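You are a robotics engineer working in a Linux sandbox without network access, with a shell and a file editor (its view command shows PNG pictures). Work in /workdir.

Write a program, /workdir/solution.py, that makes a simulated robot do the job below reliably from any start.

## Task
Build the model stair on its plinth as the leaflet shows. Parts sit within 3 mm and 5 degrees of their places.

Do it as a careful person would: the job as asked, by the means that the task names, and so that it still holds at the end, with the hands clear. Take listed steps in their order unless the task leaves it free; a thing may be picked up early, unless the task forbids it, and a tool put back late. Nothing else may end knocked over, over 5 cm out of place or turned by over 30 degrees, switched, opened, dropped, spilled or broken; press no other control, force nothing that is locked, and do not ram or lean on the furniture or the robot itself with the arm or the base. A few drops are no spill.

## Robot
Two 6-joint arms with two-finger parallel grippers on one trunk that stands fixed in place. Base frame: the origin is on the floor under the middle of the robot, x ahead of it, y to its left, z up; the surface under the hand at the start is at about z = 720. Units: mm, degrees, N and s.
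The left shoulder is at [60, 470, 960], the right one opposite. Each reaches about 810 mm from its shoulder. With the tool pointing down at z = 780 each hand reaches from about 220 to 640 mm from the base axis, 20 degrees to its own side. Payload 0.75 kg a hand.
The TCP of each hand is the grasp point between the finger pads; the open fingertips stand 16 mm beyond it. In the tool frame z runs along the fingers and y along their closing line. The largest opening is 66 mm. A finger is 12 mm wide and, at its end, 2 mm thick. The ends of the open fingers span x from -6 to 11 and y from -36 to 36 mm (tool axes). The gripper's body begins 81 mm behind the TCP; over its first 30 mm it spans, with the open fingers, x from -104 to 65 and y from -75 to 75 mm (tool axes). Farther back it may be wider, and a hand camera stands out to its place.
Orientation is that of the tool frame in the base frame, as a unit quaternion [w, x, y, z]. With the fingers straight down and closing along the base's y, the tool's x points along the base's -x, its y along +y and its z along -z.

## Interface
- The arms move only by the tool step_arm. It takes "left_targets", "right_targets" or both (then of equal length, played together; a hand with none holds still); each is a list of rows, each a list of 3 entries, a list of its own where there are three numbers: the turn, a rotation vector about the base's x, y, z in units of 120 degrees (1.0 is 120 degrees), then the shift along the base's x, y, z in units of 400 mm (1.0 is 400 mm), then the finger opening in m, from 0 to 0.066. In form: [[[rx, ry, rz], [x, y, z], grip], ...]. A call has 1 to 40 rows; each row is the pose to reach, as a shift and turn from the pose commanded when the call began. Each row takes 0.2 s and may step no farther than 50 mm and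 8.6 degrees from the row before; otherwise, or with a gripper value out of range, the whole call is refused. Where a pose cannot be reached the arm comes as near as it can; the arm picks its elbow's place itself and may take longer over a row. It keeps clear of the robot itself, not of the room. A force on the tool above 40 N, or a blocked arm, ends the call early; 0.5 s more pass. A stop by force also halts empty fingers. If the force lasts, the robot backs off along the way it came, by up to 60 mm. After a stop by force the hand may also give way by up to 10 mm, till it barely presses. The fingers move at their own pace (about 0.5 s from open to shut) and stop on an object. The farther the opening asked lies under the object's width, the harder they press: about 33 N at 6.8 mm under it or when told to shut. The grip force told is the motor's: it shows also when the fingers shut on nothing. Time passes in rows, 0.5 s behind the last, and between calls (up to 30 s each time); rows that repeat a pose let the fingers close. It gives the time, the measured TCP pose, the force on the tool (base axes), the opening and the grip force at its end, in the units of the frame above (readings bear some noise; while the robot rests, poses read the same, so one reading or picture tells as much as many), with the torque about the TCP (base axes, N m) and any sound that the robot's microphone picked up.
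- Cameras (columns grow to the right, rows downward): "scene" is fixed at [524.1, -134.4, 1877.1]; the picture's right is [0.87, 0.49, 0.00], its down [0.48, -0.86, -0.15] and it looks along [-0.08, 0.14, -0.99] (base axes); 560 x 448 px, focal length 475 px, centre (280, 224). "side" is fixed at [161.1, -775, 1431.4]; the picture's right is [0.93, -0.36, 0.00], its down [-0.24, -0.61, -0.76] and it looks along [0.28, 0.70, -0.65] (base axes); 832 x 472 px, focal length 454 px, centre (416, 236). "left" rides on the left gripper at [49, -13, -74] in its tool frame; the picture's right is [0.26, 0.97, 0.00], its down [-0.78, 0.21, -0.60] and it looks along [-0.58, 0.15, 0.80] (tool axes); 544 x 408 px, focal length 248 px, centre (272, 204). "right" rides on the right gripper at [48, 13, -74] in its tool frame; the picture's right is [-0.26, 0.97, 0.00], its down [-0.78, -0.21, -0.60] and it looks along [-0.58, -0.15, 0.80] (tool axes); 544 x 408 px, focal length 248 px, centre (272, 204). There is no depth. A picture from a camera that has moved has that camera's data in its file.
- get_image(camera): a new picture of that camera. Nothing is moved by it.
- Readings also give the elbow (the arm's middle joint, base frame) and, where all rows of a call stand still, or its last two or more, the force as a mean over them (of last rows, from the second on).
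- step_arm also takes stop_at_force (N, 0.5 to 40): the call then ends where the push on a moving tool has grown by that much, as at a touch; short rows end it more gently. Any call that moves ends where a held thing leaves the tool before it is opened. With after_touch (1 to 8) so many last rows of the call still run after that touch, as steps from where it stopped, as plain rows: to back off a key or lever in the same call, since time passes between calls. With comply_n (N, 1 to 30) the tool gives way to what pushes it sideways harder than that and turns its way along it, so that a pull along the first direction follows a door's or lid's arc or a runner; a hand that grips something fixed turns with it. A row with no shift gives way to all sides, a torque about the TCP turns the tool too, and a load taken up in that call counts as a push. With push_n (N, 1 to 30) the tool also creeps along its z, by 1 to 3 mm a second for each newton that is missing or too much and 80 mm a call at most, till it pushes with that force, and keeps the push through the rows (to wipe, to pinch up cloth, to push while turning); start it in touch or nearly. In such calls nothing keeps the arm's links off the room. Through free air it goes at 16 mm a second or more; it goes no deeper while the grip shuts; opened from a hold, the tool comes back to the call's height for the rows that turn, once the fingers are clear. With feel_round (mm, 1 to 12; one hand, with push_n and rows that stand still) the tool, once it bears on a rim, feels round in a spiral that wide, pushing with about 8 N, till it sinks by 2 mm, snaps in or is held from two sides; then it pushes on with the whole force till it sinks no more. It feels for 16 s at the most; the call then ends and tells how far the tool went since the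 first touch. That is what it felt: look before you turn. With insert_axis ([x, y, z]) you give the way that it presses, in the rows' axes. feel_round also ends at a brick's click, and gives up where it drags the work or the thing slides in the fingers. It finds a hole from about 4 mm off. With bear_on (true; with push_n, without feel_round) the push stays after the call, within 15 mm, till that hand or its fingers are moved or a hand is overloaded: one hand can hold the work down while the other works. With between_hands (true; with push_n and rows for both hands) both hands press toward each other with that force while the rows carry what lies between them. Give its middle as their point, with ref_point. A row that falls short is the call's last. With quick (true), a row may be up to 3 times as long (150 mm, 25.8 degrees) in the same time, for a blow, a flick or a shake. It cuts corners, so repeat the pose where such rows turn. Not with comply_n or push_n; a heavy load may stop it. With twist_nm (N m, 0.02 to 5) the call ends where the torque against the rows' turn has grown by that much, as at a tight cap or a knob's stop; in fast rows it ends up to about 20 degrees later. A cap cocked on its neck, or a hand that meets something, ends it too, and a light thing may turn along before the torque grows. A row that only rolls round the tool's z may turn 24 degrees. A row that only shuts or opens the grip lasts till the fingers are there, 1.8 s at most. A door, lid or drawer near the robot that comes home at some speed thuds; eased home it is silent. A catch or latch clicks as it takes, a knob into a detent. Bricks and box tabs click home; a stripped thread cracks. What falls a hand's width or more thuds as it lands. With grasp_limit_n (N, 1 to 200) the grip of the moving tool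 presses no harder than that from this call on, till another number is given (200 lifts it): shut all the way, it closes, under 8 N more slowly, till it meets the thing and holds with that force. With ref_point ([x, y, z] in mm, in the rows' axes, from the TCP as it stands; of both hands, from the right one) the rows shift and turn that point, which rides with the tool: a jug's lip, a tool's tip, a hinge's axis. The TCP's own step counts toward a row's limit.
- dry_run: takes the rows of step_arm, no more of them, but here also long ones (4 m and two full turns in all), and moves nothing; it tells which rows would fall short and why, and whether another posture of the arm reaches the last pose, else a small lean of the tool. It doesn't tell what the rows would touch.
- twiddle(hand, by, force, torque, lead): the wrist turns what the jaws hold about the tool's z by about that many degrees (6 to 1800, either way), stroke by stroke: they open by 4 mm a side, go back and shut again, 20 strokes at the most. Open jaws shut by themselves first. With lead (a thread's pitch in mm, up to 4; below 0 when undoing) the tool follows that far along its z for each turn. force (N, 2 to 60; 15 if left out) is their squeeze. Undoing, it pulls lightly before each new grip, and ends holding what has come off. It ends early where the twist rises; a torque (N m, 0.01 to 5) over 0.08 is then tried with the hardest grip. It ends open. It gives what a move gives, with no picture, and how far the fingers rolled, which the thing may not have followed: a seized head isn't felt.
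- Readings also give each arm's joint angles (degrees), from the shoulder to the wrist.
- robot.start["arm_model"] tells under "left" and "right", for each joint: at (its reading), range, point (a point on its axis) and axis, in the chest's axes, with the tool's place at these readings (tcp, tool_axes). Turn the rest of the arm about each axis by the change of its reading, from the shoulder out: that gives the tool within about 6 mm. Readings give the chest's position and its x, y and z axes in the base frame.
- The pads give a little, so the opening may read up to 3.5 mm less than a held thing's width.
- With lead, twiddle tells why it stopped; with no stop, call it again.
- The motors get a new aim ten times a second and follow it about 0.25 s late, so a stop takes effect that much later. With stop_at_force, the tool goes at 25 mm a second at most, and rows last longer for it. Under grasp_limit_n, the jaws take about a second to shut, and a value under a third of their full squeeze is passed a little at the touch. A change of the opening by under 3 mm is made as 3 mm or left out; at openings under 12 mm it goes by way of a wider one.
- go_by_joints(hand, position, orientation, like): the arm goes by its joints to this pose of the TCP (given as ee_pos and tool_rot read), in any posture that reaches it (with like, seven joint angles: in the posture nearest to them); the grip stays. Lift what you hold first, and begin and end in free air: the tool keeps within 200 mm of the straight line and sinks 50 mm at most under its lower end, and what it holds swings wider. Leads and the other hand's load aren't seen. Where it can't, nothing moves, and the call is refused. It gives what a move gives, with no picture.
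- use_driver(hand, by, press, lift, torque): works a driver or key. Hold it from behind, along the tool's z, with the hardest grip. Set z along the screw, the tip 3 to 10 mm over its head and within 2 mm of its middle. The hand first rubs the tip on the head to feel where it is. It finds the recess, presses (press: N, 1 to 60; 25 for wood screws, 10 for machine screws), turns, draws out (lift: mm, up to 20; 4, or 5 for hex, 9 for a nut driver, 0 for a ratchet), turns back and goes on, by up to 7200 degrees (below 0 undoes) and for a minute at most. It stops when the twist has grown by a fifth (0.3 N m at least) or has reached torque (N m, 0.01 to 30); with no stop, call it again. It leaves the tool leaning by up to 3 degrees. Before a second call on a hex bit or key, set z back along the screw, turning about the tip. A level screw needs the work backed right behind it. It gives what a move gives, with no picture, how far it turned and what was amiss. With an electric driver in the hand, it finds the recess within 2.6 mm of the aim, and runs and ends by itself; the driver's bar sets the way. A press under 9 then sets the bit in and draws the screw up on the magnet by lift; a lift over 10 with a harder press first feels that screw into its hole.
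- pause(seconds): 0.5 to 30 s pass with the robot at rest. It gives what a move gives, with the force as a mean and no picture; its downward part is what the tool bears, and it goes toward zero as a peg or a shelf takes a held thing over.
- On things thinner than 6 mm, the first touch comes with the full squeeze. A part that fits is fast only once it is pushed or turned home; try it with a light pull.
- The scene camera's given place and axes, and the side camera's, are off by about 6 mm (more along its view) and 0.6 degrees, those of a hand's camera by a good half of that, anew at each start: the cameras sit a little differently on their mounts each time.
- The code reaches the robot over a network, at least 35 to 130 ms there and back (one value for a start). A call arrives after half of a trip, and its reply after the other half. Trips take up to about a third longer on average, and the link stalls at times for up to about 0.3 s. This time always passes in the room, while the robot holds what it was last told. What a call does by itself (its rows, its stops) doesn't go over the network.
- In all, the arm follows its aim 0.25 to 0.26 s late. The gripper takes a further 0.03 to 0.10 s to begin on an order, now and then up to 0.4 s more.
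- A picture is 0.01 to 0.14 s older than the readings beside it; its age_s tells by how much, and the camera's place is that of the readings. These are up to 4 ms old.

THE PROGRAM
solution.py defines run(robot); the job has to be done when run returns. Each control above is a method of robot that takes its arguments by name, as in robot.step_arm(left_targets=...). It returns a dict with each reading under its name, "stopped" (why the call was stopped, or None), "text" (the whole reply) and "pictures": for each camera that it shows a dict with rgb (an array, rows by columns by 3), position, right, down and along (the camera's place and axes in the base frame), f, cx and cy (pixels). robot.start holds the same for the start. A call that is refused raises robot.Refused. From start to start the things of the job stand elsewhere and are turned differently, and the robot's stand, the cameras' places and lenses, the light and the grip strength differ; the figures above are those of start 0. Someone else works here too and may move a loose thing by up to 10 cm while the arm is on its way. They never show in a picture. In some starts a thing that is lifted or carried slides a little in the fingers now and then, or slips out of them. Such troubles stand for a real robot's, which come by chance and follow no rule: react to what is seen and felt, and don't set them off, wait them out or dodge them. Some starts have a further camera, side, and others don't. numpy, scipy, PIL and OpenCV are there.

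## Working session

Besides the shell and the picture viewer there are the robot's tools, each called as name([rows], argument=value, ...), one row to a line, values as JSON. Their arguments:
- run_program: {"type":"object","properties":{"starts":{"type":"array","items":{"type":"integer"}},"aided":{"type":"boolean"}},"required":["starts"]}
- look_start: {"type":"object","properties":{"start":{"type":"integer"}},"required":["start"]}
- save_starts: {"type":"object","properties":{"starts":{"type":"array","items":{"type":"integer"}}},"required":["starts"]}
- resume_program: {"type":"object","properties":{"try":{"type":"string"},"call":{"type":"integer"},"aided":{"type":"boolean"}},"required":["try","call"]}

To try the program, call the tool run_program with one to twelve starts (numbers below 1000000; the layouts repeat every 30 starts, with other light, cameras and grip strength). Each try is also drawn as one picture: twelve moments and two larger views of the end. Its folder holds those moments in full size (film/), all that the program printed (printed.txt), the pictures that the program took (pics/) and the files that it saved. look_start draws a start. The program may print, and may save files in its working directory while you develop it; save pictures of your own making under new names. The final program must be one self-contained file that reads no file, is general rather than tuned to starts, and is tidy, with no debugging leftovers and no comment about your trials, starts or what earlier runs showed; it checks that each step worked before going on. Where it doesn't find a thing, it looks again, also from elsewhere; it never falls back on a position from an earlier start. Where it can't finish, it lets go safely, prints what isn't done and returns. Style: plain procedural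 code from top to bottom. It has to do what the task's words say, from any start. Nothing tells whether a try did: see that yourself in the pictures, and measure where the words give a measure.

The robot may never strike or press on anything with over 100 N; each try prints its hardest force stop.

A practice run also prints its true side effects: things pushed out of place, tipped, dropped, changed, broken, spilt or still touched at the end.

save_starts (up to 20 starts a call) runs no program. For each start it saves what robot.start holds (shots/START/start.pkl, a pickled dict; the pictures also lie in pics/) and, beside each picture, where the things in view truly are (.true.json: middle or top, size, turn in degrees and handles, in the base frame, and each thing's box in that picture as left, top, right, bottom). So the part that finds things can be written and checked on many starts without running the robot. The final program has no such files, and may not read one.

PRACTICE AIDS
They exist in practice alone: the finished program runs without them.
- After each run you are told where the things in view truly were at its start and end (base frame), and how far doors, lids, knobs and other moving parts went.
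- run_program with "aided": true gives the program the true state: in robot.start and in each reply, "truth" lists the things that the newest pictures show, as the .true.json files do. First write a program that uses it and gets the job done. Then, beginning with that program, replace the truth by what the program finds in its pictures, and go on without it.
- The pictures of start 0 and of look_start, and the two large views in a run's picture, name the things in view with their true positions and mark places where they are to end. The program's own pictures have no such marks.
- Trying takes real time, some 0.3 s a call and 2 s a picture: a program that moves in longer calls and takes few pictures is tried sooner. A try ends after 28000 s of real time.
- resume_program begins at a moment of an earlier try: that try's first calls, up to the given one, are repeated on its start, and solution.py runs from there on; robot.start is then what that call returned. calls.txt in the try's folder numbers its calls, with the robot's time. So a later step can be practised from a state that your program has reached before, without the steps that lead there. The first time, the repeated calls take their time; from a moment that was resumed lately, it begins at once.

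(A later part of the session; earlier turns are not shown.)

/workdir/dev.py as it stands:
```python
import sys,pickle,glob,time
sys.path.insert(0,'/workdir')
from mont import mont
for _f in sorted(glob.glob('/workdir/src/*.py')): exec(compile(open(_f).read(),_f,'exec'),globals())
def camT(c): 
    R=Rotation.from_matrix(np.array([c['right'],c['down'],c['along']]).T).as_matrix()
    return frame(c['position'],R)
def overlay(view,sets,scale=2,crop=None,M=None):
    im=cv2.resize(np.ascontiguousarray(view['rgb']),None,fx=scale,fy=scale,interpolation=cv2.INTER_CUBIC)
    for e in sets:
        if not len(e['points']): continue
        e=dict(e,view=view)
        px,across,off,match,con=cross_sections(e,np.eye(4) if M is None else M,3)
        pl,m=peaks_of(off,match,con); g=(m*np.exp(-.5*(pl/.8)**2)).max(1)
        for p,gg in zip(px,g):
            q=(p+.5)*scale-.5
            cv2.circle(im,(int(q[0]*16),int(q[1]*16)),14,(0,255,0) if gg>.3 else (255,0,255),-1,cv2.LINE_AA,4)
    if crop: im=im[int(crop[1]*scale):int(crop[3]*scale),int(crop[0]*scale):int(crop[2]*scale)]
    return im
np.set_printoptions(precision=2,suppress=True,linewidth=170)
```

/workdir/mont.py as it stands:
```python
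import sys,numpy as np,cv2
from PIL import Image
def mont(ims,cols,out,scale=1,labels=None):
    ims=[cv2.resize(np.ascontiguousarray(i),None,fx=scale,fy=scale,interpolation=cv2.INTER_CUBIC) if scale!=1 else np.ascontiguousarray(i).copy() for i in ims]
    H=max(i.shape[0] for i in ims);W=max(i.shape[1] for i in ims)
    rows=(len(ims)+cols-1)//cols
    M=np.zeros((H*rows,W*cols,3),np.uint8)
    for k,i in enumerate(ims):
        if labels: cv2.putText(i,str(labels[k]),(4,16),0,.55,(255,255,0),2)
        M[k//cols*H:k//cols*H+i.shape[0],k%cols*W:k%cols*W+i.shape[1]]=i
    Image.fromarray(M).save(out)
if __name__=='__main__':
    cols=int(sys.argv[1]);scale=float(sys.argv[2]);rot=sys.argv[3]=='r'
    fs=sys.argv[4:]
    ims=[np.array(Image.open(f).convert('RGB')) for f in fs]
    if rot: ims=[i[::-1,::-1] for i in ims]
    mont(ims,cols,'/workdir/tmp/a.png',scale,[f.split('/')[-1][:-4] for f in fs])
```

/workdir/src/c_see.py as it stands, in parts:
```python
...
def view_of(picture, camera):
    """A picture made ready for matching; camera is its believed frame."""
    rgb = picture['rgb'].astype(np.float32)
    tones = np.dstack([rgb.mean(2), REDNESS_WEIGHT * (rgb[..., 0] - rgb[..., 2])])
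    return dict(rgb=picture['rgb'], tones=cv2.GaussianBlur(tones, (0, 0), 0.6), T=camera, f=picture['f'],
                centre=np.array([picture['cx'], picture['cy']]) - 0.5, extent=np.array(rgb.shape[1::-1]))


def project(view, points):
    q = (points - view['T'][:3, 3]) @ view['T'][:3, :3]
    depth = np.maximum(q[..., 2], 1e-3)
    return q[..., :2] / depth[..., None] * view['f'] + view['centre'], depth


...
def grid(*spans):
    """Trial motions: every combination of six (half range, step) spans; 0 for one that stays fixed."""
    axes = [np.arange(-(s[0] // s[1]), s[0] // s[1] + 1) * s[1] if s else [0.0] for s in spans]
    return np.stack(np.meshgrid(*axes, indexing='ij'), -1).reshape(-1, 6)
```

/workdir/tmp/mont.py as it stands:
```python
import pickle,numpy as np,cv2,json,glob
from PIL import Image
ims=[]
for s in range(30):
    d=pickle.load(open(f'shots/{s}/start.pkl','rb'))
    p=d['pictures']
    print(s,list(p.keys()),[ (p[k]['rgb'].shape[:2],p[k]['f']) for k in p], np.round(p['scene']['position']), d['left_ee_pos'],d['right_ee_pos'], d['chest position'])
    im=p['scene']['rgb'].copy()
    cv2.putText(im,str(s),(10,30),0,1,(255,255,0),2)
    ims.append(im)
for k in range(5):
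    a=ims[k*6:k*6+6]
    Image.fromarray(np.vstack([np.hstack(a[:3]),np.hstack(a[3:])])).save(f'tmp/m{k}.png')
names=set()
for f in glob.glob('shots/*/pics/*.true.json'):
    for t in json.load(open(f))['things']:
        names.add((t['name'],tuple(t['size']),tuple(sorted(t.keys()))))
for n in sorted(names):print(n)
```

View /workdir/tmp/a.png

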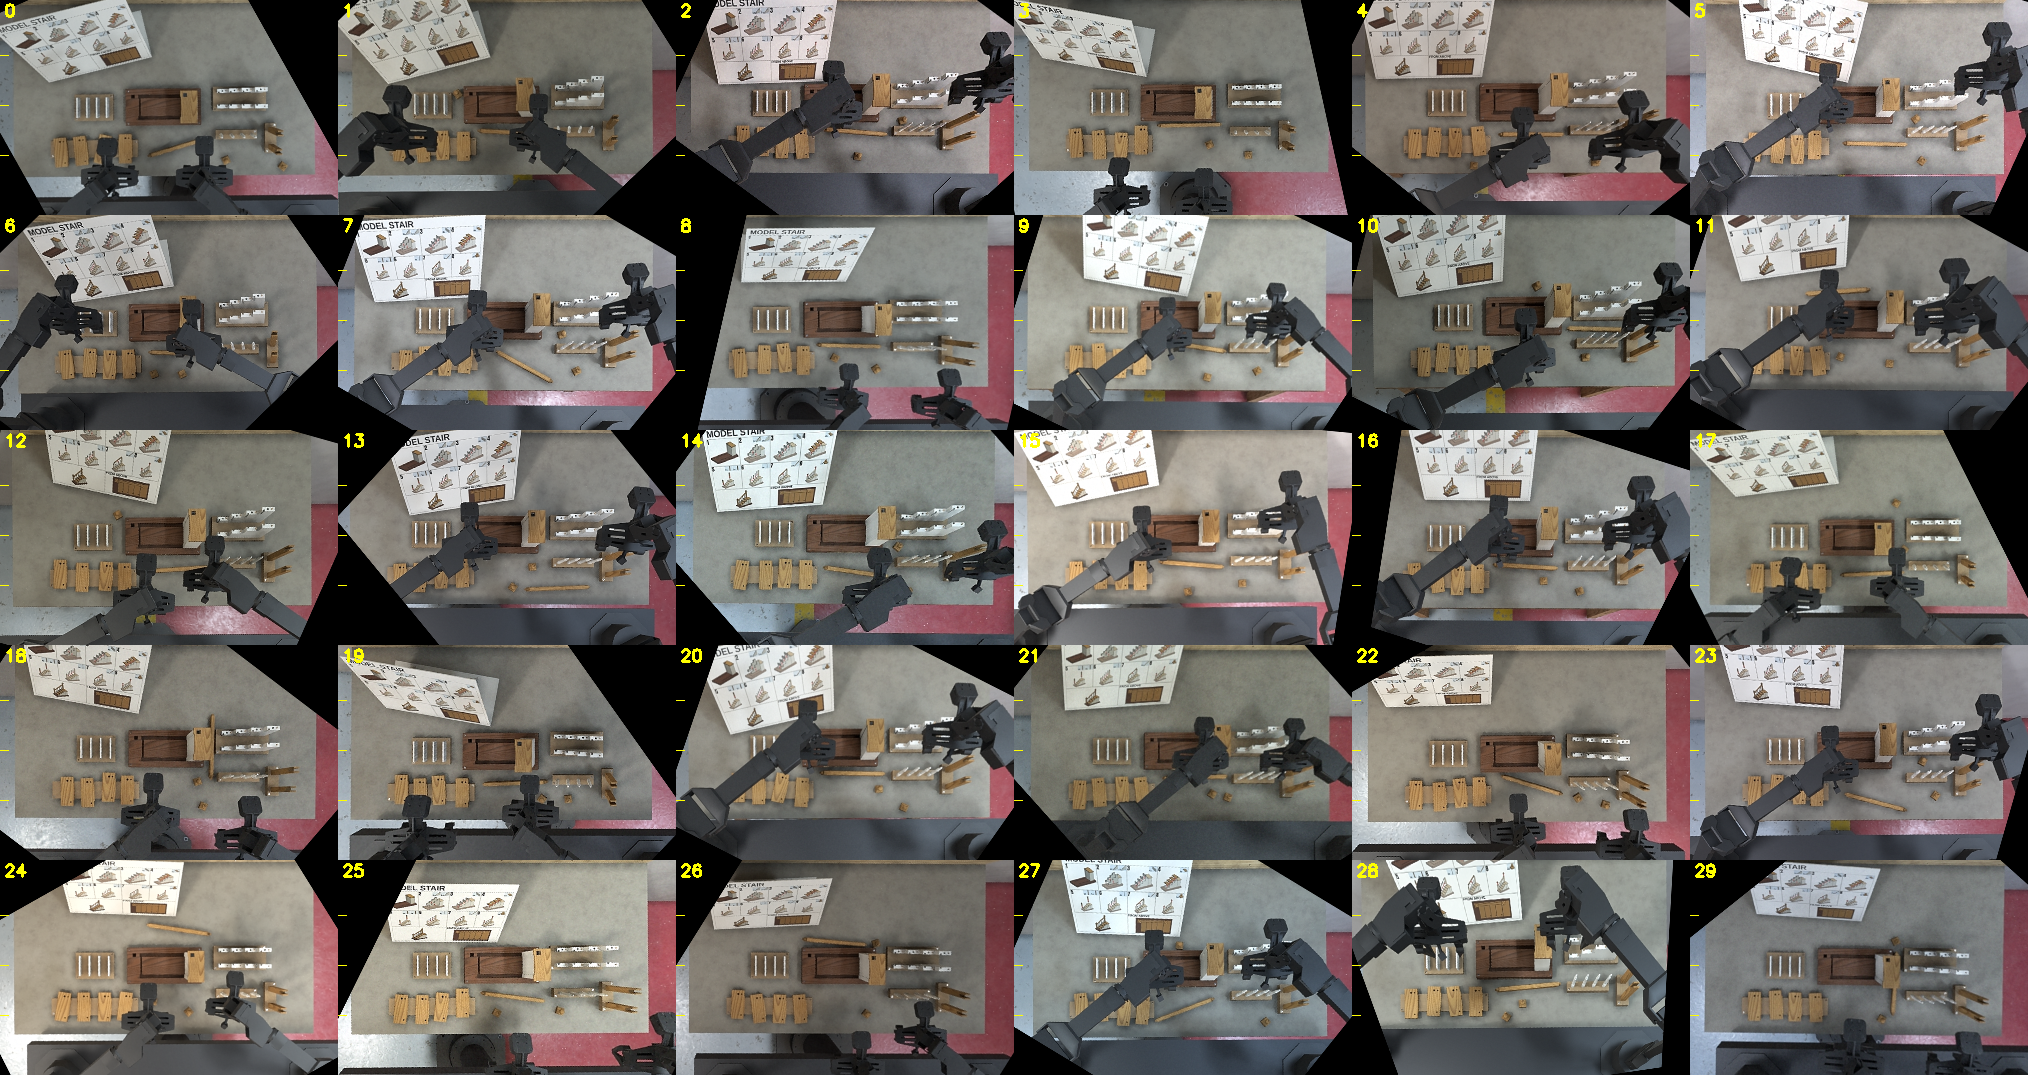

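```bash
cd /workdir; mkdir -p old; cp -r src old/src0; cat > dev0.py <<'E'
E
rm dev0.py; sed 's#/workdir/src/#/workdir/old/src0/#' dev.py > olddev.py; sed -i 's/from dev import/from olddev import/' geo.py
cat > src/a_geom.py <<'E'
"""Builds the model stair with two arms, guided by the hand cameras. Lengths are in mm, angles in degrees."""
import cv2
import numpy as np
from scipy.sparse.csgraph import dijkstra
from scipy.spatial import ConvexHull
from scipy.spatial.transform import Rotation

# ---------------------------------------------------------------- rigid frames

EX, EY, EZ = np.eye(3)


def turn(vector):
    vector = np.radians(np.asarray(vector, float))
    return Rotation.from_rotvec(vector.reshape(-1, 3)).as_matrix().reshape(vector.shape + (3,))


def turn_of(R):
    R = R[..., :3, :3]
    return np.degrees(Rotation.from_matrix(R.reshape(-1, 3, 3)).as_rotvec()).reshape(R.shape[:-1])


def frame(p=(0, 0, 0), R=np.eye(3)):
    p = np.asarray(p, float)
    T = np.zeros(np.broadcast_shapes(p.shape[:-1], R.shape[:-2]) + (4, 4))
    T[..., :3, :3], T[..., :3, 3], T[..., 3, 3] = R, p, 1
    return T


def spin(axis, angle):
    return frame(R=turn(np.multiply.outer(angle, axis)))


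def inverse(T):
    R = np.swapaxes(T[..., :3, :3], -1, -2)
    return frame(-(R @ T[..., :3, 3:])[..., 0], R)


def carry(T, points):
    points = np.asarray(points, float)
    if points.ndim == 1:
        return T[..., :3, :3] @ points + T[..., :3, 3]
    return points @ np.swapaxes(T[..., :3, :3], -1, -2) + T[..., None, :3, 3]


def motion(x, pivot=np.zeros(3)):
    """The rigid motion that turns by x[3:] about pivot and shifts by x[:3]."""
    R = turn(x[..., 3:])
    return frame(pivot + x[..., :3] - R @ pivot, R)


def gap(A, B, pivot=None):
    """The shift and turn, about pivot (B's origin if left out), that take frame B to frame A."""
    pivot = B[:3, 3] if pivot is None else pivot
    M = A @ inverse(B)
    return np.concatenate([carry(M, pivot) - pivot, turn_of(M)], -1)


def unit(v):
    return v / (np.linalg.norm(v, axis=-1, keepdims=True) + 1e-12)


def size(v):
    return np.linalg.norm(v, axis=-1)


def variances(*deviations):
    return np.diag(np.square(np.array(deviations, float)))


# ---------------------------------------------------------------- solid shapes and their edges

BENCH, WHITE, OAK, WALNUT, BOARD, HOLE, BLACK, PAPER = range(8)


def hull(corners, stuff):
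    """A convex piece from its corners: its bounding planes and its edges."""
    corners = np.array(corners, float)
    planes = ConvexHull(corners).equations
    planes = planes[np.unique(np.round(planes, 4) + 0.0, axis=0, return_index=True)[1]]
    on = np.abs(corners @ planes[:, :3].T + planes[:, 3]) < 0.02
    edges = [(corners[i], corners[j]) for i in range(len(corners)) for j in range(i) if (on[i] & on[j]).sum() > 1]
    return dict(planes=planes, edges=edges, stuff=stuff, corners=corners)


def corners_of(x0, x1, y0, y1, z0, z1):
    return [(x, y, z) for x in (x0, x1) for y in (y0, y1) for z in {z0, z1}]


def blocks(boxes, stuff, cuts=()):
    """Convex pieces that fill boxes (x0, x1, y0, y1, z0, z1) less the boxes in cuts."""
    boxes = [np.reshape(b, (3, 2)).astype(float) for b in boxes]
    for cut in cuts:
        cut, kept = np.reshape(cut, (3, 2)), []
        for b in boxes:
            if (np.minimum(b[:, 1], cut[:, 1]) - np.maximum(b[:, 0], cut[:, 0]) < 1e-6).any():
                kept.append(b)
                continue
            for axis in (2, 1, 0):
                for side, sign in ((0, 1), (1, -1)):
                    if sign * (cut[axis, side] - b[axis, side]) > 1e-6:
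                        kept.append(b.copy())
                        kept[-1][axis, 1 - side] = b[axis, side] = cut[axis, side]
        boxes = kept
    return [hull(corners_of(*b.ravel()), stuff) for b in boxes]


def thinned(points, spacing):
    """The indices of one point from each occupied cell of a grid."""
    return np.sort(np.unique(np.round(points / spacing + 0.13), axis=0, return_index=True)[1])


def shape(pieces, lathes=(), holes=(), step=2.5):
    """A thing's shape. Lathes are (x, y, [(z, radius), ...], stuff), holes (x, y, z, radius), both upright."""
    edges = [edge for piece in pieces for edge in piece['edges']]
    pieces, rounds = list(pieces), []
    ring = [(np.cos(a), np.sin(a)) for a in np.arange(8) * np.pi / 4]
    for x, y, profile, stuff in lathes:
        for (z0, r0), (z1, r1) in zip(profile, profile[1:]):
            if z1 > z0:
                pieces.append(hull([(x + 0.96 * r * c, y + 0.96 * r * s, z) for z, r in ((z0, r0), (z1, r1))
                                    for c, s in ring], stuff))
                n = max(1, round(np.hypot(z1 - z0, r1 - r0) / step))
                rounds += [(x, y, z0 + (z1 - z0) * t, r0 + (r1 - r0) * t, (r1 - r0) / (z1 - z0), stuff)
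                           for t in (np.arange(n) + 0.5) / n]
    count = max(len(p['planes']) for p in pieces)
    planes = np.array([np.vstack([p['planes']] + [p['planes'][:1]] * (count - len(p['planes']))) for p in pieces])
    lows, highs = (np.array([end(p['corners'], 0) for p in pieces]) for end in (np.min, np.max))
    form = dict(planes=planes, stuff=np.array([p['stuff'] for p in pieces]), lows=lows, highs=highs, low=lows.min(0),
                high=highs.max(0), rounds=np.reshape(rounds, (-1, 6)), corners=np.vstack([p['corners'] for p in pieces]),
                step=step)
    points, tangents = [np.zeros((0, 3))], [np.zeros((0, 3))]
    for a, b in edges:
        n = max(1, round(size(b - a) / step))
        points.append(a + np.outer((np.arange(n) + 0.5) / n, b - a))
        tangents.append(np.tile(unit(b - a), (n, 1)))
    points, tangents = np.vstack(points), np.vstack(tangents)
    u = unit(np.cross(tangents, [0.31, 0.57, 0.76]))
    v = np.cross(tangents, u)
    filled = sum((depth_in(form, points + 0.1 * (u * np.cos(a) + v * np.sin(a))) > 0).astype(int)
                 for a in np.arange(16) * np.pi / 8 + 0.1)
    keep = np.flatnonzero((filled > 0) & (filled < 16) & (filled != 8))
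    keep = keep[thinned(points[keep], step / 2)]
    rims = np.reshape([(x + r * np.cos(a), y + r * np.sin(a), z, -np.sin(a), np.cos(a), 0)
                       for x, y, z, r in holes for a in np.arange(12) * np.pi / 6], (-1, 6))
    form.update(points=np.vstack([points[keep], rims[:, :3]]), tangents=np.vstack([tangents[keep], rims[:, 3:]]),
                rim=np.arange(len(keep) + len(rims)) >= len(keep))
    return form


def heights_over(form, points):
    """How far each point (in the shape's frame) lies outside the farthest plane of each piece."""
    planes = form['planes']
    return ((points @ planes[..., :3].reshape(-1, 3).T).reshape(len(points), *planes.shape[:2]) + planes[..., 3]).max(2)


def depth_in(form, points):
    return -heights_over(form, points).min(1)


def skin_of(form, spacing):
    """Points that stand for a shape when it is moved among others."""
    axes = [np.linspace(a, b, int((b - a) / (2 * spacing)) + 2) for a, b in zip(form['low'], form['high'])]
    inner = np.stack(np.meshgrid(*axes), -1).reshape(-1, 3)
    points = np.vstack([form['corners'], form['points'], form['rounds'][:, :3], inner[depth_in(form, inner) > -0.1]])
    return points[thinned(points, spacing)]


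def room(balls, radii, bodies, enough=30.0):
    """For each set of balls (set by ball by 3) its least distance from the bodies, up to enough."""
    points, radii = balls.reshape(-1, 3), np.broadcast_to(radii, balls.shape[:-1]).ravel()
    least, near_each = np.full(len(points), enough), radii + enough
    low, high = (points - near_each[:, None]).min(0), (points + near_each[:, None]).max(0)
    for form, T in bodies:
        middle, half = carry(T, (form['low'] + form['high']) / 2), np.abs(T[:3, :3]) @ (form['high'] - form['low']) / 2
        if (middle - half > high).any() or (middle + half < low).any():
            continue
        near = np.flatnonzero(np.abs(points[:, 1] - middle[1]) < half[1] + near_each)
        for axis in (0, 2):
            near = near[np.abs(points[near, axis] - middle[axis]) < half[axis] + near_each[near]]
        local = (points[near] - T[:3, 3]) @ T[:3, :3]
        rough = size(np.maximum(np.maximum(form['low'] - local, local - form['high']), 0)) - radii[near]
        keep = rough < np.maximum(least.reshape(len(balls), -1).min(1)[near // balls.shape[1]], 0)
        near, local = near[keep], local[keep]
        if len(near):
            boxed = size(np.maximum(np.maximum(form['lows'] - local[:, None], local[:, None] - form['highs']), 0))
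            apart = np.maximum(heights_over(form, local), np.where(boxed > 0, boxed, -99)).min(1)
            least[near] = np.minimum(least[near], apart - radii[near])
    return least.reshape(len(balls), -1).min(1)


def cast(bodies, origin, rays):
    """Where rays from origin first meet a body: the multiple of each ray, the stuff and the face's normal."""
    reach, stuff, normal = np.full(len(rays), 1e6), np.full(len(rays), BENCH), np.tile(EZ, (len(rays), 1))
    for form, T in bodies:
        o, d = (origin - T[:3, 3]) @ T[:3, :3], rays @ T[:3, :3] + 1e-9
        a, b = (form['low'] - o) / d, (form['high'] - o) / d
        near = np.flatnonzero(np.maximum(np.minimum(a, b).max(1), 0) < np.minimum(np.maximum(a, b).min(1), reach))
        if not len(near):
            continue
        planes = form['planes']
        slope = (d[near] @ planes[..., :3].reshape(-1, 3).T).reshape(len(near), *planes.shape[:2])
        t = -(planes[..., :3] @ o + planes[..., 3]) / slope
        entries = np.where(slope < 0, t, -1e9)
        enter = entries.max(2)
        enter[(enter > np.where(slope > 0, t, 1e9).min(2)) | (enter < 0)] = 1e7
        piece, rows = enter.argmin(1), np.arange(len(near))
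        first = enter[rows, piece] < reach[near]
        rows, piece, near = rows[first], piece[first], near[first]
        reach[near], stuff[near] = enter[rows, piece], form['stuff'][piece]
        normal[near] = planes[piece, entries[rows, piece].argmax(1), :3] @ T[:3, :3].T
    return reach, stuff, normal
E
cat > src/b_kit.py <<'E'
# ---------------------------------------------------------------- the kit
# The bench frame has its origin on the bench top under the middle of the flight; the stair rises toward -y.

GOING, RISE = 44, 30
PITCH = np.degrees(np.arctan2(RISE, GOING))
STEPS = range(4)


def plinth_shape():
    grooves = [(x - 7.15, x + 7.15, -88.1, 88.3, 12, 99) for x in (-42, 42)] + [(-42, 42, 78.7, 85.3, 14, 99)]
    base = blocks([(-72, 72, -157, 138, 0, 21.8)], WALNUT, grooves + [(34.85, 49.15, 101.85, 116.15, 5, 99)])
    walls = blocks([(-49.3, 49.3, -144.2, -88.1, 21.8, 134.2)], WHITE, [(-34.6, 34.6, -91.1, 0, 0, 999)])
    top = blocks([(-57, 57, -148, -88.5, 134.2, 141.8)], OAK,
                 [(-35, 35, -91.1, 0, 0, 999), (34.85, 49.15, -112.15, -97.85, 0, 999)])
    return shape(base + walls + top)


def string_shape(side):
    fronts, tops = [88 - GOING * k for k in STEPS], [32 + RISE * k for k in STEPS]
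    slot = (2.1, 9) if side < 0 else (-9, -2.1)
    board = blocks([(-7.1, 7.1, y - GOING, y, 0, z) for y, z in zip(fronts, tops)], WHITE,
                   [(*slot, y - 9.15, y - 3.05, z - RISE, 999) for y, z in zip(fronts, tops)])
    dowels = [(0, y - 33.2, [(z, 2.4), (z + 4.8, 2.4), (z + 7.2, 1.4)], OAK) for y, z in zip(fronts, tops)]
    return shape(board, dowels, [(0, y - 19.7, z, 3.1) for y, z in zip(fronts, tops) if side > 0])


def tread_shape():
    board = blocks([(-57, 57, -24, 26.1, -4, 4), (-34.3, 34.3, -26.5, -24, -4, 4)], OAK)
    return shape(board, holes=[(-42, -13.3, 4, 2.7), (42, -13.3, 4, 2.7), (42, 0.2, 4, 3.9)])


def post_shape(height, fork):
    return shape(blocks([(-9.9, 9.9, -9.9, 9.9, 0, height), (-6.9, 6.9, -6.9, 6.9, -16, 0)], OAK,
                        [(-4.4, 4.4, -20, 20, height - fork, 999)]))


def spindle_shape():
    profile = [(-20, 2), (-17, 3), (0, 3), (0, 6), (17, 6), (21, 4.9), (27, 5.4), (35, 6.1), (68, 4.4), (73, 5),
               (76, 4.5), (87, 4.3), (87, 3.1), (100, 2.9), (104, 1.9)]
    return shape([], [(0, 0, profile, WHITE)], step=2)


def rail_shape():
    """The handrail as it lies on the bench, its lower end toward +y."""
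    level, slope = spin(EX, PITCH), np.tan(np.radians(PITCH))
    section = [(side * x, z) for side in (1, -1) for x, z in ((7.9, 0), (7.9, 12.5), (4, 17))]
    bar = hull([(x, end * 116.9 - z * slope, z) for x, z in section for end in (1, -1)], OAK)
    lower = hull(carry(frame((0, 116.9, 0)) @ level, corners_of(-4, 4, -1, 9, 1.7, 13.2)), OAK)
    upper = hull(carry(frame((0, -116.9, 0)) @ level, corners_of(-4, 4, -8.5, 1, 6.7, 19.3)), OAK)
    return shape([bar, lower, upper], step=2)


def cap_shape():
    base = hull(corners_of(-14.4, 14.4, -14.4, 14.4, 0, 10.4) + corners_of(-8.7, 8.7, -8.7, 8.7, 15.4, 15.4), OAK)
    ball = [(24.1 + 9.5 * np.sin(a), 9.5 * np.cos(a)) for a in np.radians(np.linspace(-50, 85, 10))]
    return shape([base], [(0, 0, [(15.4, 6.1)] + ball, OAK)], step=1.5)


PLINTH = plinth_shape()
RACKS = [shape(blocks([box], BOARD)) for box in (
    (-18, 78, -413, -205, 0, 15.6), (-52, 52, 190, 342, 0, 11.8), (-197, -129, 95, 439, 0, 7.8),
    (-128, -92, -374, -214, 0, 23.7), (-183, -67, -451, -407, 0, 21.7))]
BENCH_TOP = shape(blocks([(-400, 430, -700, 700, -200, 0)], BENCH), step=200)
LEAFLET = shape([hull([(x, y, z) for y in (-210, 210) for x, z in ((0, 0), (150, 260), (200, 0))], PAPER)], step=8)
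E
cat > tmp/leaf.py <<'E'
import sys;sys.path.insert(0,'/workdir')
from dev import *
from scipy.optimize import least_squares
for s in (0,8,25,26):
  S=pickle.load(open(f'shots/{s}/start.pkl','rb'));out=[]
  for c in ('scene','side'):
    if c not in S['pictures']: continue
    p=S['pictures'][c];v=view_of(p,camT(p));g=p['rgb'].min(2);m=(g>np.percentile(g,99)*.8).astype(np.uint8)
    m=cv2.morphologyEx(m,cv2.MORPH_CLOSE,np.ones((5,5)));cs=max(cv2.findContours(m,cv2.RETR_EXTERNAL,cv2.CHAIN_APPROX_NONE)[0],key=cv2.contourArea)
    q=cv2.approxPolyDP(cv2.convexHull(cs),6,True)[:,0];print(s,c,q.tolist())
    if len(q)==4:
        def res(x):
            P=carry(frame((x[0],x[1],720))@spin(EZ,x[2]),[(x[5]*t,y*x[3],x[4]*t+x[6]) for y in (-1,1) for t in (0,1)]);px=project(v,P)[0]
            return np.r_[np.concatenate([px[i]-q[size(q-px[i]).argmin()] for i in range(4)]),x[6]*.5]
        o=min((least_squares(res,[650+dx,300+dy,0,210,260,150,0]) for dx in (0,60) for dy in (-100,0,100)),key=lambda o:o.cost);print(o.x,o.cost)
E
python3 tmp/leaf.py
```

```text
0 scene [[543, 61], [502, 262], [458, 271], [392, 253], [429, 97]]
0 side [[444, 37], [547, 82], [493, 187], [405, 128]]
[680.17 306.7   14.1  209.77 259.85 146.37  -0.  ] 0.554531736578083
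8 scene [[84, 225], [177, 251], [209, 428], [110, 441]]
[720.42 180.88   0.16 208.2  258.24 147.46   0.  ] 0.07371561089812399
8 side [[345, 154], [378, 225], [300, 284], [258, 207]]
[709.23 371.99  -0.01  -0.   254.88 155.48   0.  ] 1.0780005151028283e-23
25 scene [[108, 272], [201, 265], [269, 421], [239, 447], [171, 447]]
25 side [[274, 128], [345, 232], [251, 374], [146, 265]]
[668.35 216.71  -0.91 209.42 264.9  147.81   0.  ] 0.47039252287672945
26 scene [[546, 356], [559, 383], [559, 447], [405, 447], [395, 428], [441, 338], [464, 324], [512, 327]]
26 side [[296, 136], [364, 249], [269, 380], [168, 248]]
[676.28 330.89   2.28 207.01 261.33 147.6   -0.  ] 0.794632188753475
```

```bash
cd /workdir; ls; ls src runs; cat src/a_geom.py
```

```text
__pycache__
ba.py
dev.py
geo.py
mont.py
old
olddev.py
pics
plot.py
runs
shots
shw.py
solution.py
src
start0
tmp
x.txt
xlib.py
runs:
002_start1
004_start0
005_start6
006_start21
007_start19
007_start29
008_start0
009_start0
010_start0
011_start0
012_start0

src:
a_geom.py
b_kit.py
c_see.py
"""Builds the model stair with two arms, guided by the hand cameras. Lengths are in mm, angles in degrees."""
import cv2
import numpy as np
from scipy.sparse.csgraph import dijkstra
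from scipy.spatial import ConvexHull
from scipy.spatial.transform import Rotation

# ---------------------------------------------------------------- rigid frames

EX, EY, EZ = np.eye(3)


def turn(vector):
    vector = np.radians(np.asarray(vector, float))
    return Rotation.from_rotvec(vector.reshape(-1, 3)).as_matrix().reshape(vector.shape + (3,))


def turn_of(R):
    R = R[..., :3, :3]
    return np.degrees(Rotation.from_matrix(R.reshape(-1, 3, 3)).as_rotvec()).reshape(R.shape[:-1])


def frame(p=(0, 0, 0), R=np.eye(3)):
    p = np.asarray(p, float)
    T = np.zeros(np.broadcast_shapes(p.shape[:-1], R.shape[:-2]) + (4, 4))
    T[..., :3, :3], T[..., :3, 3], T[..., 3, 3] = R, p, 1
    return T


def spin(axis, angle):
    return frame(R=turn(np.multiply.outer(angle, axis)))


def inverse(T):
    R = np.swapaxes(T[..., :3, :3], -1, -2)
    return frame(-(R @ T[..., :3, 3:])[..., 0], R)


def carry(T, points):
    points = np.asarray(points, float)
    if points.ndim == 1:
        return T[..., :3, :3] @ points + T[..., :3, 3]
    return points @ np.swapaxes(T[..., :3, :3], -1, -2) + T[..., None, :3, 3]


def motion(x, pivot=np.zeros(3)):
    """The rigid motion that turns by x[3:] about pivot and shifts by x[:3]."""
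    R = turn(x[..., 3:])
    return frame(pivot + x[..., :3] - R @ pivot, R)


def gap(A, B, pivot=None):
    """The shift and turn, about pivot (B's origin if left out), that take frame B to frame A."""
    pivot = B[:3, 3] if pivot is None else pivot
    M = A @ inverse(B)
    return np.concatenate([carry(M, pivot) - pivot, turn_of(M)], -1)


def unit(v):
    return v / (np.linalg.norm(v, axis=-1, keepdims=True) + 1e-12)


def size(v):
    return np.linalg.norm(v, axis=-1)


def variances(*deviations):
    return np.diag(np.square(np.array(deviations, float)))


# ---------------------------------------------------------------- solid shapes and their edges

BENCH, WHITE, OAK, WALNUT, BOARD, HOLE, BLACK, PAPER = range(8)


def hull(corners, stuff):
    """A convex piece from its corners: its bounding planes and its edges."""
    corners = np.array(corners, float)
    planes = ConvexHull(corners).equations
    planes = planes[np.unique(np.round(planes, 4) + 0.0, axis=0, return_index=True)[1]]
    on = np.abs(corners @ planes[:, :3].T + planes[:, 3]) < 0.02
    edges = [(corners[i], corners[j]) for i in range(len(corners)) for j in range(i) if (on[i] & on[j]).sum() > 1]
    return dict(planes=planes, edges=edges, stuff=stuff, corners=corners)


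def corners_of(x0, x1, y0, y1, z0, z1):
    return [(x, y, z) for x in (x0, x1) for y in (y0, y1) for z in {z0, z1}]


def blocks(boxes, stuff, cuts=()):
    """Convex pieces that fill boxes (x0, x1, y0, y1, z0, z1) less the boxes in cuts."""
    boxes = [np.reshape(b, (3, 2)).astype(float) for b in boxes]
    for cut in cuts:
        cut, kept = np.reshape(cut, (3, 2)), []
        for b in boxes:
            if (np.minimum(b[:, 1], cut[:, 1]) - np.maximum(b[:, 0], cut[:, 0]) < 1e-6).any():
                kept.append(b)
                continue
            for axis in (2, 1, 0):
                for side, sign in ((0, 1), (1, -1)):
                    if sign * (cut[axis, side] - b[axis, side]) > 1e-6:
                        kept.append(b.copy())
                        kept[-1][axis, 1 - side] = b[axis, side] = cut[axis, side]
        boxes = kept
    return [hull(corners_of(*b.ravel()), stuff) for b in boxes]


def thinned(points, spacing):
    """The indices of one point from each occupied cell of a grid."""
    return np.sort(np.unique(np.round(points / spacing + 0.13), axis=0, return_index=True)[1])


def shape(pieces, lathes=(), holes=(), step=2.5):
    """A thing's shape. Lathes are (x, y, [(z, radius), ...], stuff), holes (x, y, z, radius), both upright."""
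    edges = [edge for piece in pieces for edge in piece['edges']]
    pieces, rounds = list(pieces), []
    ring = [(np.cos(a), np.sin(a)) for a in np.arange(8) * np.pi / 4]
    for x, y, profile, stuff in lathes:
        for (z0, r0), (z1, r1) in zip(profile, profile[1:]):
            if z1 > z0:
                pieces.append(hull([(x + 0.96 * r * c, y + 0.96 * r * s, z) for z, r in ((z0, r0), (z1, r1))
                                    for c, s in ring], stuff))
                n = max(1, round(np.hypot(z1 - z0, r1 - r0) / step))
                rounds += [(x, y, z0 + (z1 - z0) * t, r0 + (r1 - r0) * t, (r1 - r0) / (z1 - z0), stuff)
                           for t in (np.arange(n) + 0.5) / n]
    count = max(len(p['planes']) for p in pieces)
    planes = np.array([np.vstack([p['planes']] + [p['planes'][:1]] * (count - len(p['planes']))) for p in pieces])
    lows, highs = (np.array([end(p['corners'], 0) for p in pieces]) for end in (np.min, np.max))
    form = dict(planes=planes, stuff=np.array([p['stuff'] for p in pieces]), lows=lows, highs=highs, low=lows.min(0),
                high=highs.max(0), rounds=np.reshape(rounds, (-1, 6)), corners=np.vstack([p['corners'] for p in pieces]),
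                step=step)
    points, tangents = [np.zeros((0, 3))], [np.zeros((0, 3))]
    for a, b in edges:
        n = max(1, round(size(b - a) / step))
        points.append(a + np.outer((np.arange(n) + 0.5) / n, b - a))
        tangents.append(np.tile(unit(b - a), (n, 1)))
    points, tangents = np.vstack(points), np.vstack(tangents)
    u = unit(np.cross(tangents, [0.31, 0.57, 0.76]))
    v = np.cross(tangents, u)
    filled = sum((depth_in(form, points + 0.1 * (u * np.cos(a) + v * np.sin(a))) > 0).astype(int)
                 for a in np.arange(16) * np.pi / 8 + 0.1)
    keep = np.flatnonzero((filled > 0) & (filled < 16) & (filled != 8))
    keep = keep[thinned(points[keep], step / 2)]
    rims = np.reshape([(x + r * np.cos(a), y + r * np.sin(a), z, -np.sin(a), np.cos(a), 0)
                       for x, y, z, r in holes for a in np.arange(12) * np.pi / 6], (-1, 6))
    form.update(points=np.vstack([points[keep], rims[:, :3]]), tangents=np.vstack([tangents[keep], rims[:, 3:]]),
                rim=np.arange(len(keep) + len(rims)) >= len(keep))
    return form


def heights_over(form, points):
    """How far each point (in the shape's frame) lies outside the farthest plane of each piece."""
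    planes = form['planes']
    return ((points @ planes[..., :3].reshape(-1, 3).T).reshape(len(points), *planes.shape[:2]) + planes[..., 3]).max(2)


def depth_in(form, points):
    return -heights_over(form, points).min(1)


def skin_of(form, spacing):
    """Points that stand for a shape when it is moved among others."""
    axes = [np.linspace(a, b, int((b - a) / (2 * spacing)) + 2) for a, b in zip(form['low'], form['high'])]
    inner = np.stack(np.meshgrid(*axes), -1).reshape(-1, 3)
    points = np.vstack([form['corners'], form['points'], form['rounds'][:, :3], inner[depth_in(form, inner) > -0.1]])
    return points[thinned(points, spacing)]


def room(balls, radii, bodies, enough=30.0):
    """For each set of balls (set by ball by 3) its least distance from the bodies, up to enough."""
    points, radii = balls.reshape(-1, 3), np.broadcast_to(radii, balls.shape[:-1]).ravel()
    least, near_each = np.full(len(points), enough), radii + enough
    low, high = (points - near_each[:, None]).min(0), (points + near_each[:, None]).max(0)
    for form, T in bodies:
        middle, half = carry(T, (form['low'] + form['high']) / 2), np.abs(T[:3, :3]) @ (form['high'] - form['low']) / 2
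        if (middle - half > high).any() or (middle + half < low).any():
            continue
        near = np.flatnonzero(np.abs(points[:, 1] - middle[1]) < half[1] + near_each)
        for axis in (0, 2):
            near = near[np.abs(points[near, axis] - middle[axis]) < half[axis] + near_each[near]]
        local = (points[near] - T[:3, 3]) @ T[:3, :3]
        rough = size(np.maximum(np.maximum(form['low'] - local, local - form['high']), 0)) - radii[near]
        keep = rough < np.maximum(least.reshape(len(balls), -1).min(1)[near // balls.shape[1]], 0)
        near, local = near[keep], local[keep]
        if len(near):
            boxed = size(np.maximum(np.maximum(form['lows'] - local[:, None], local[:, None] - form['highs']), 0))
            apart = np.maximum(heights_over(form, local), np.where(boxed > 0, boxed, -99)).min(1)
            least[near] = np.minimum(least[near], apart - radii[near])
    return least.reshape(len(balls), -1).min(1)


def cast(bodies, origin, rays):
    """Where rays from origin first meet a body: the multiple of each ray, the stuff and the face's normal."""
    reach, stuff, normal = np.full(len(rays), 1e6), np.full(len(rays), BENCH), np.tile(EZ, (len(rays), 1))
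    for form, T in bodies:
        o, d = (origin - T[:3, 3]) @ T[:3, :3], rays @ T[:3, :3] + 1e-9
        a, b = (form['low'] - o) / d, (form['high'] - o) / d
        near = np.flatnonzero(np.maximum(np.minimum(a, b).max(1), 0) < np.minimum(np.maximum(a, b).min(1), reach))
        if not len(near):
            continue
        planes = form['planes']
        slope = (d[near] @ planes[..., :3].reshape(-1, 3).T).reshape(len(near), *planes.shape[:2])
        t = -(planes[..., :3] @ o + planes[..., 3]) / slope
        entries = np.where(slope < 0, t, -1e9)
        enter = entries.max(2)
        enter[(enter > np.where(slope > 0, t, 1e9).min(2)) | (enter < 0)] = 1e7
        piece, rows = enter.argmin(1), np.arange(len(near))
        first = enter[rows, piece] < reach[near]
        rows, piece, near = rows[first], piece[first], near[first]
        reach[near], stuff[near] = enter[rows, piece], form['stuff'][piece]
        normal[near] = planes[piece, entries[rows, piece].argmax(1), :3] @ T[:3, :3].T
    return reach, stuff, normal
```

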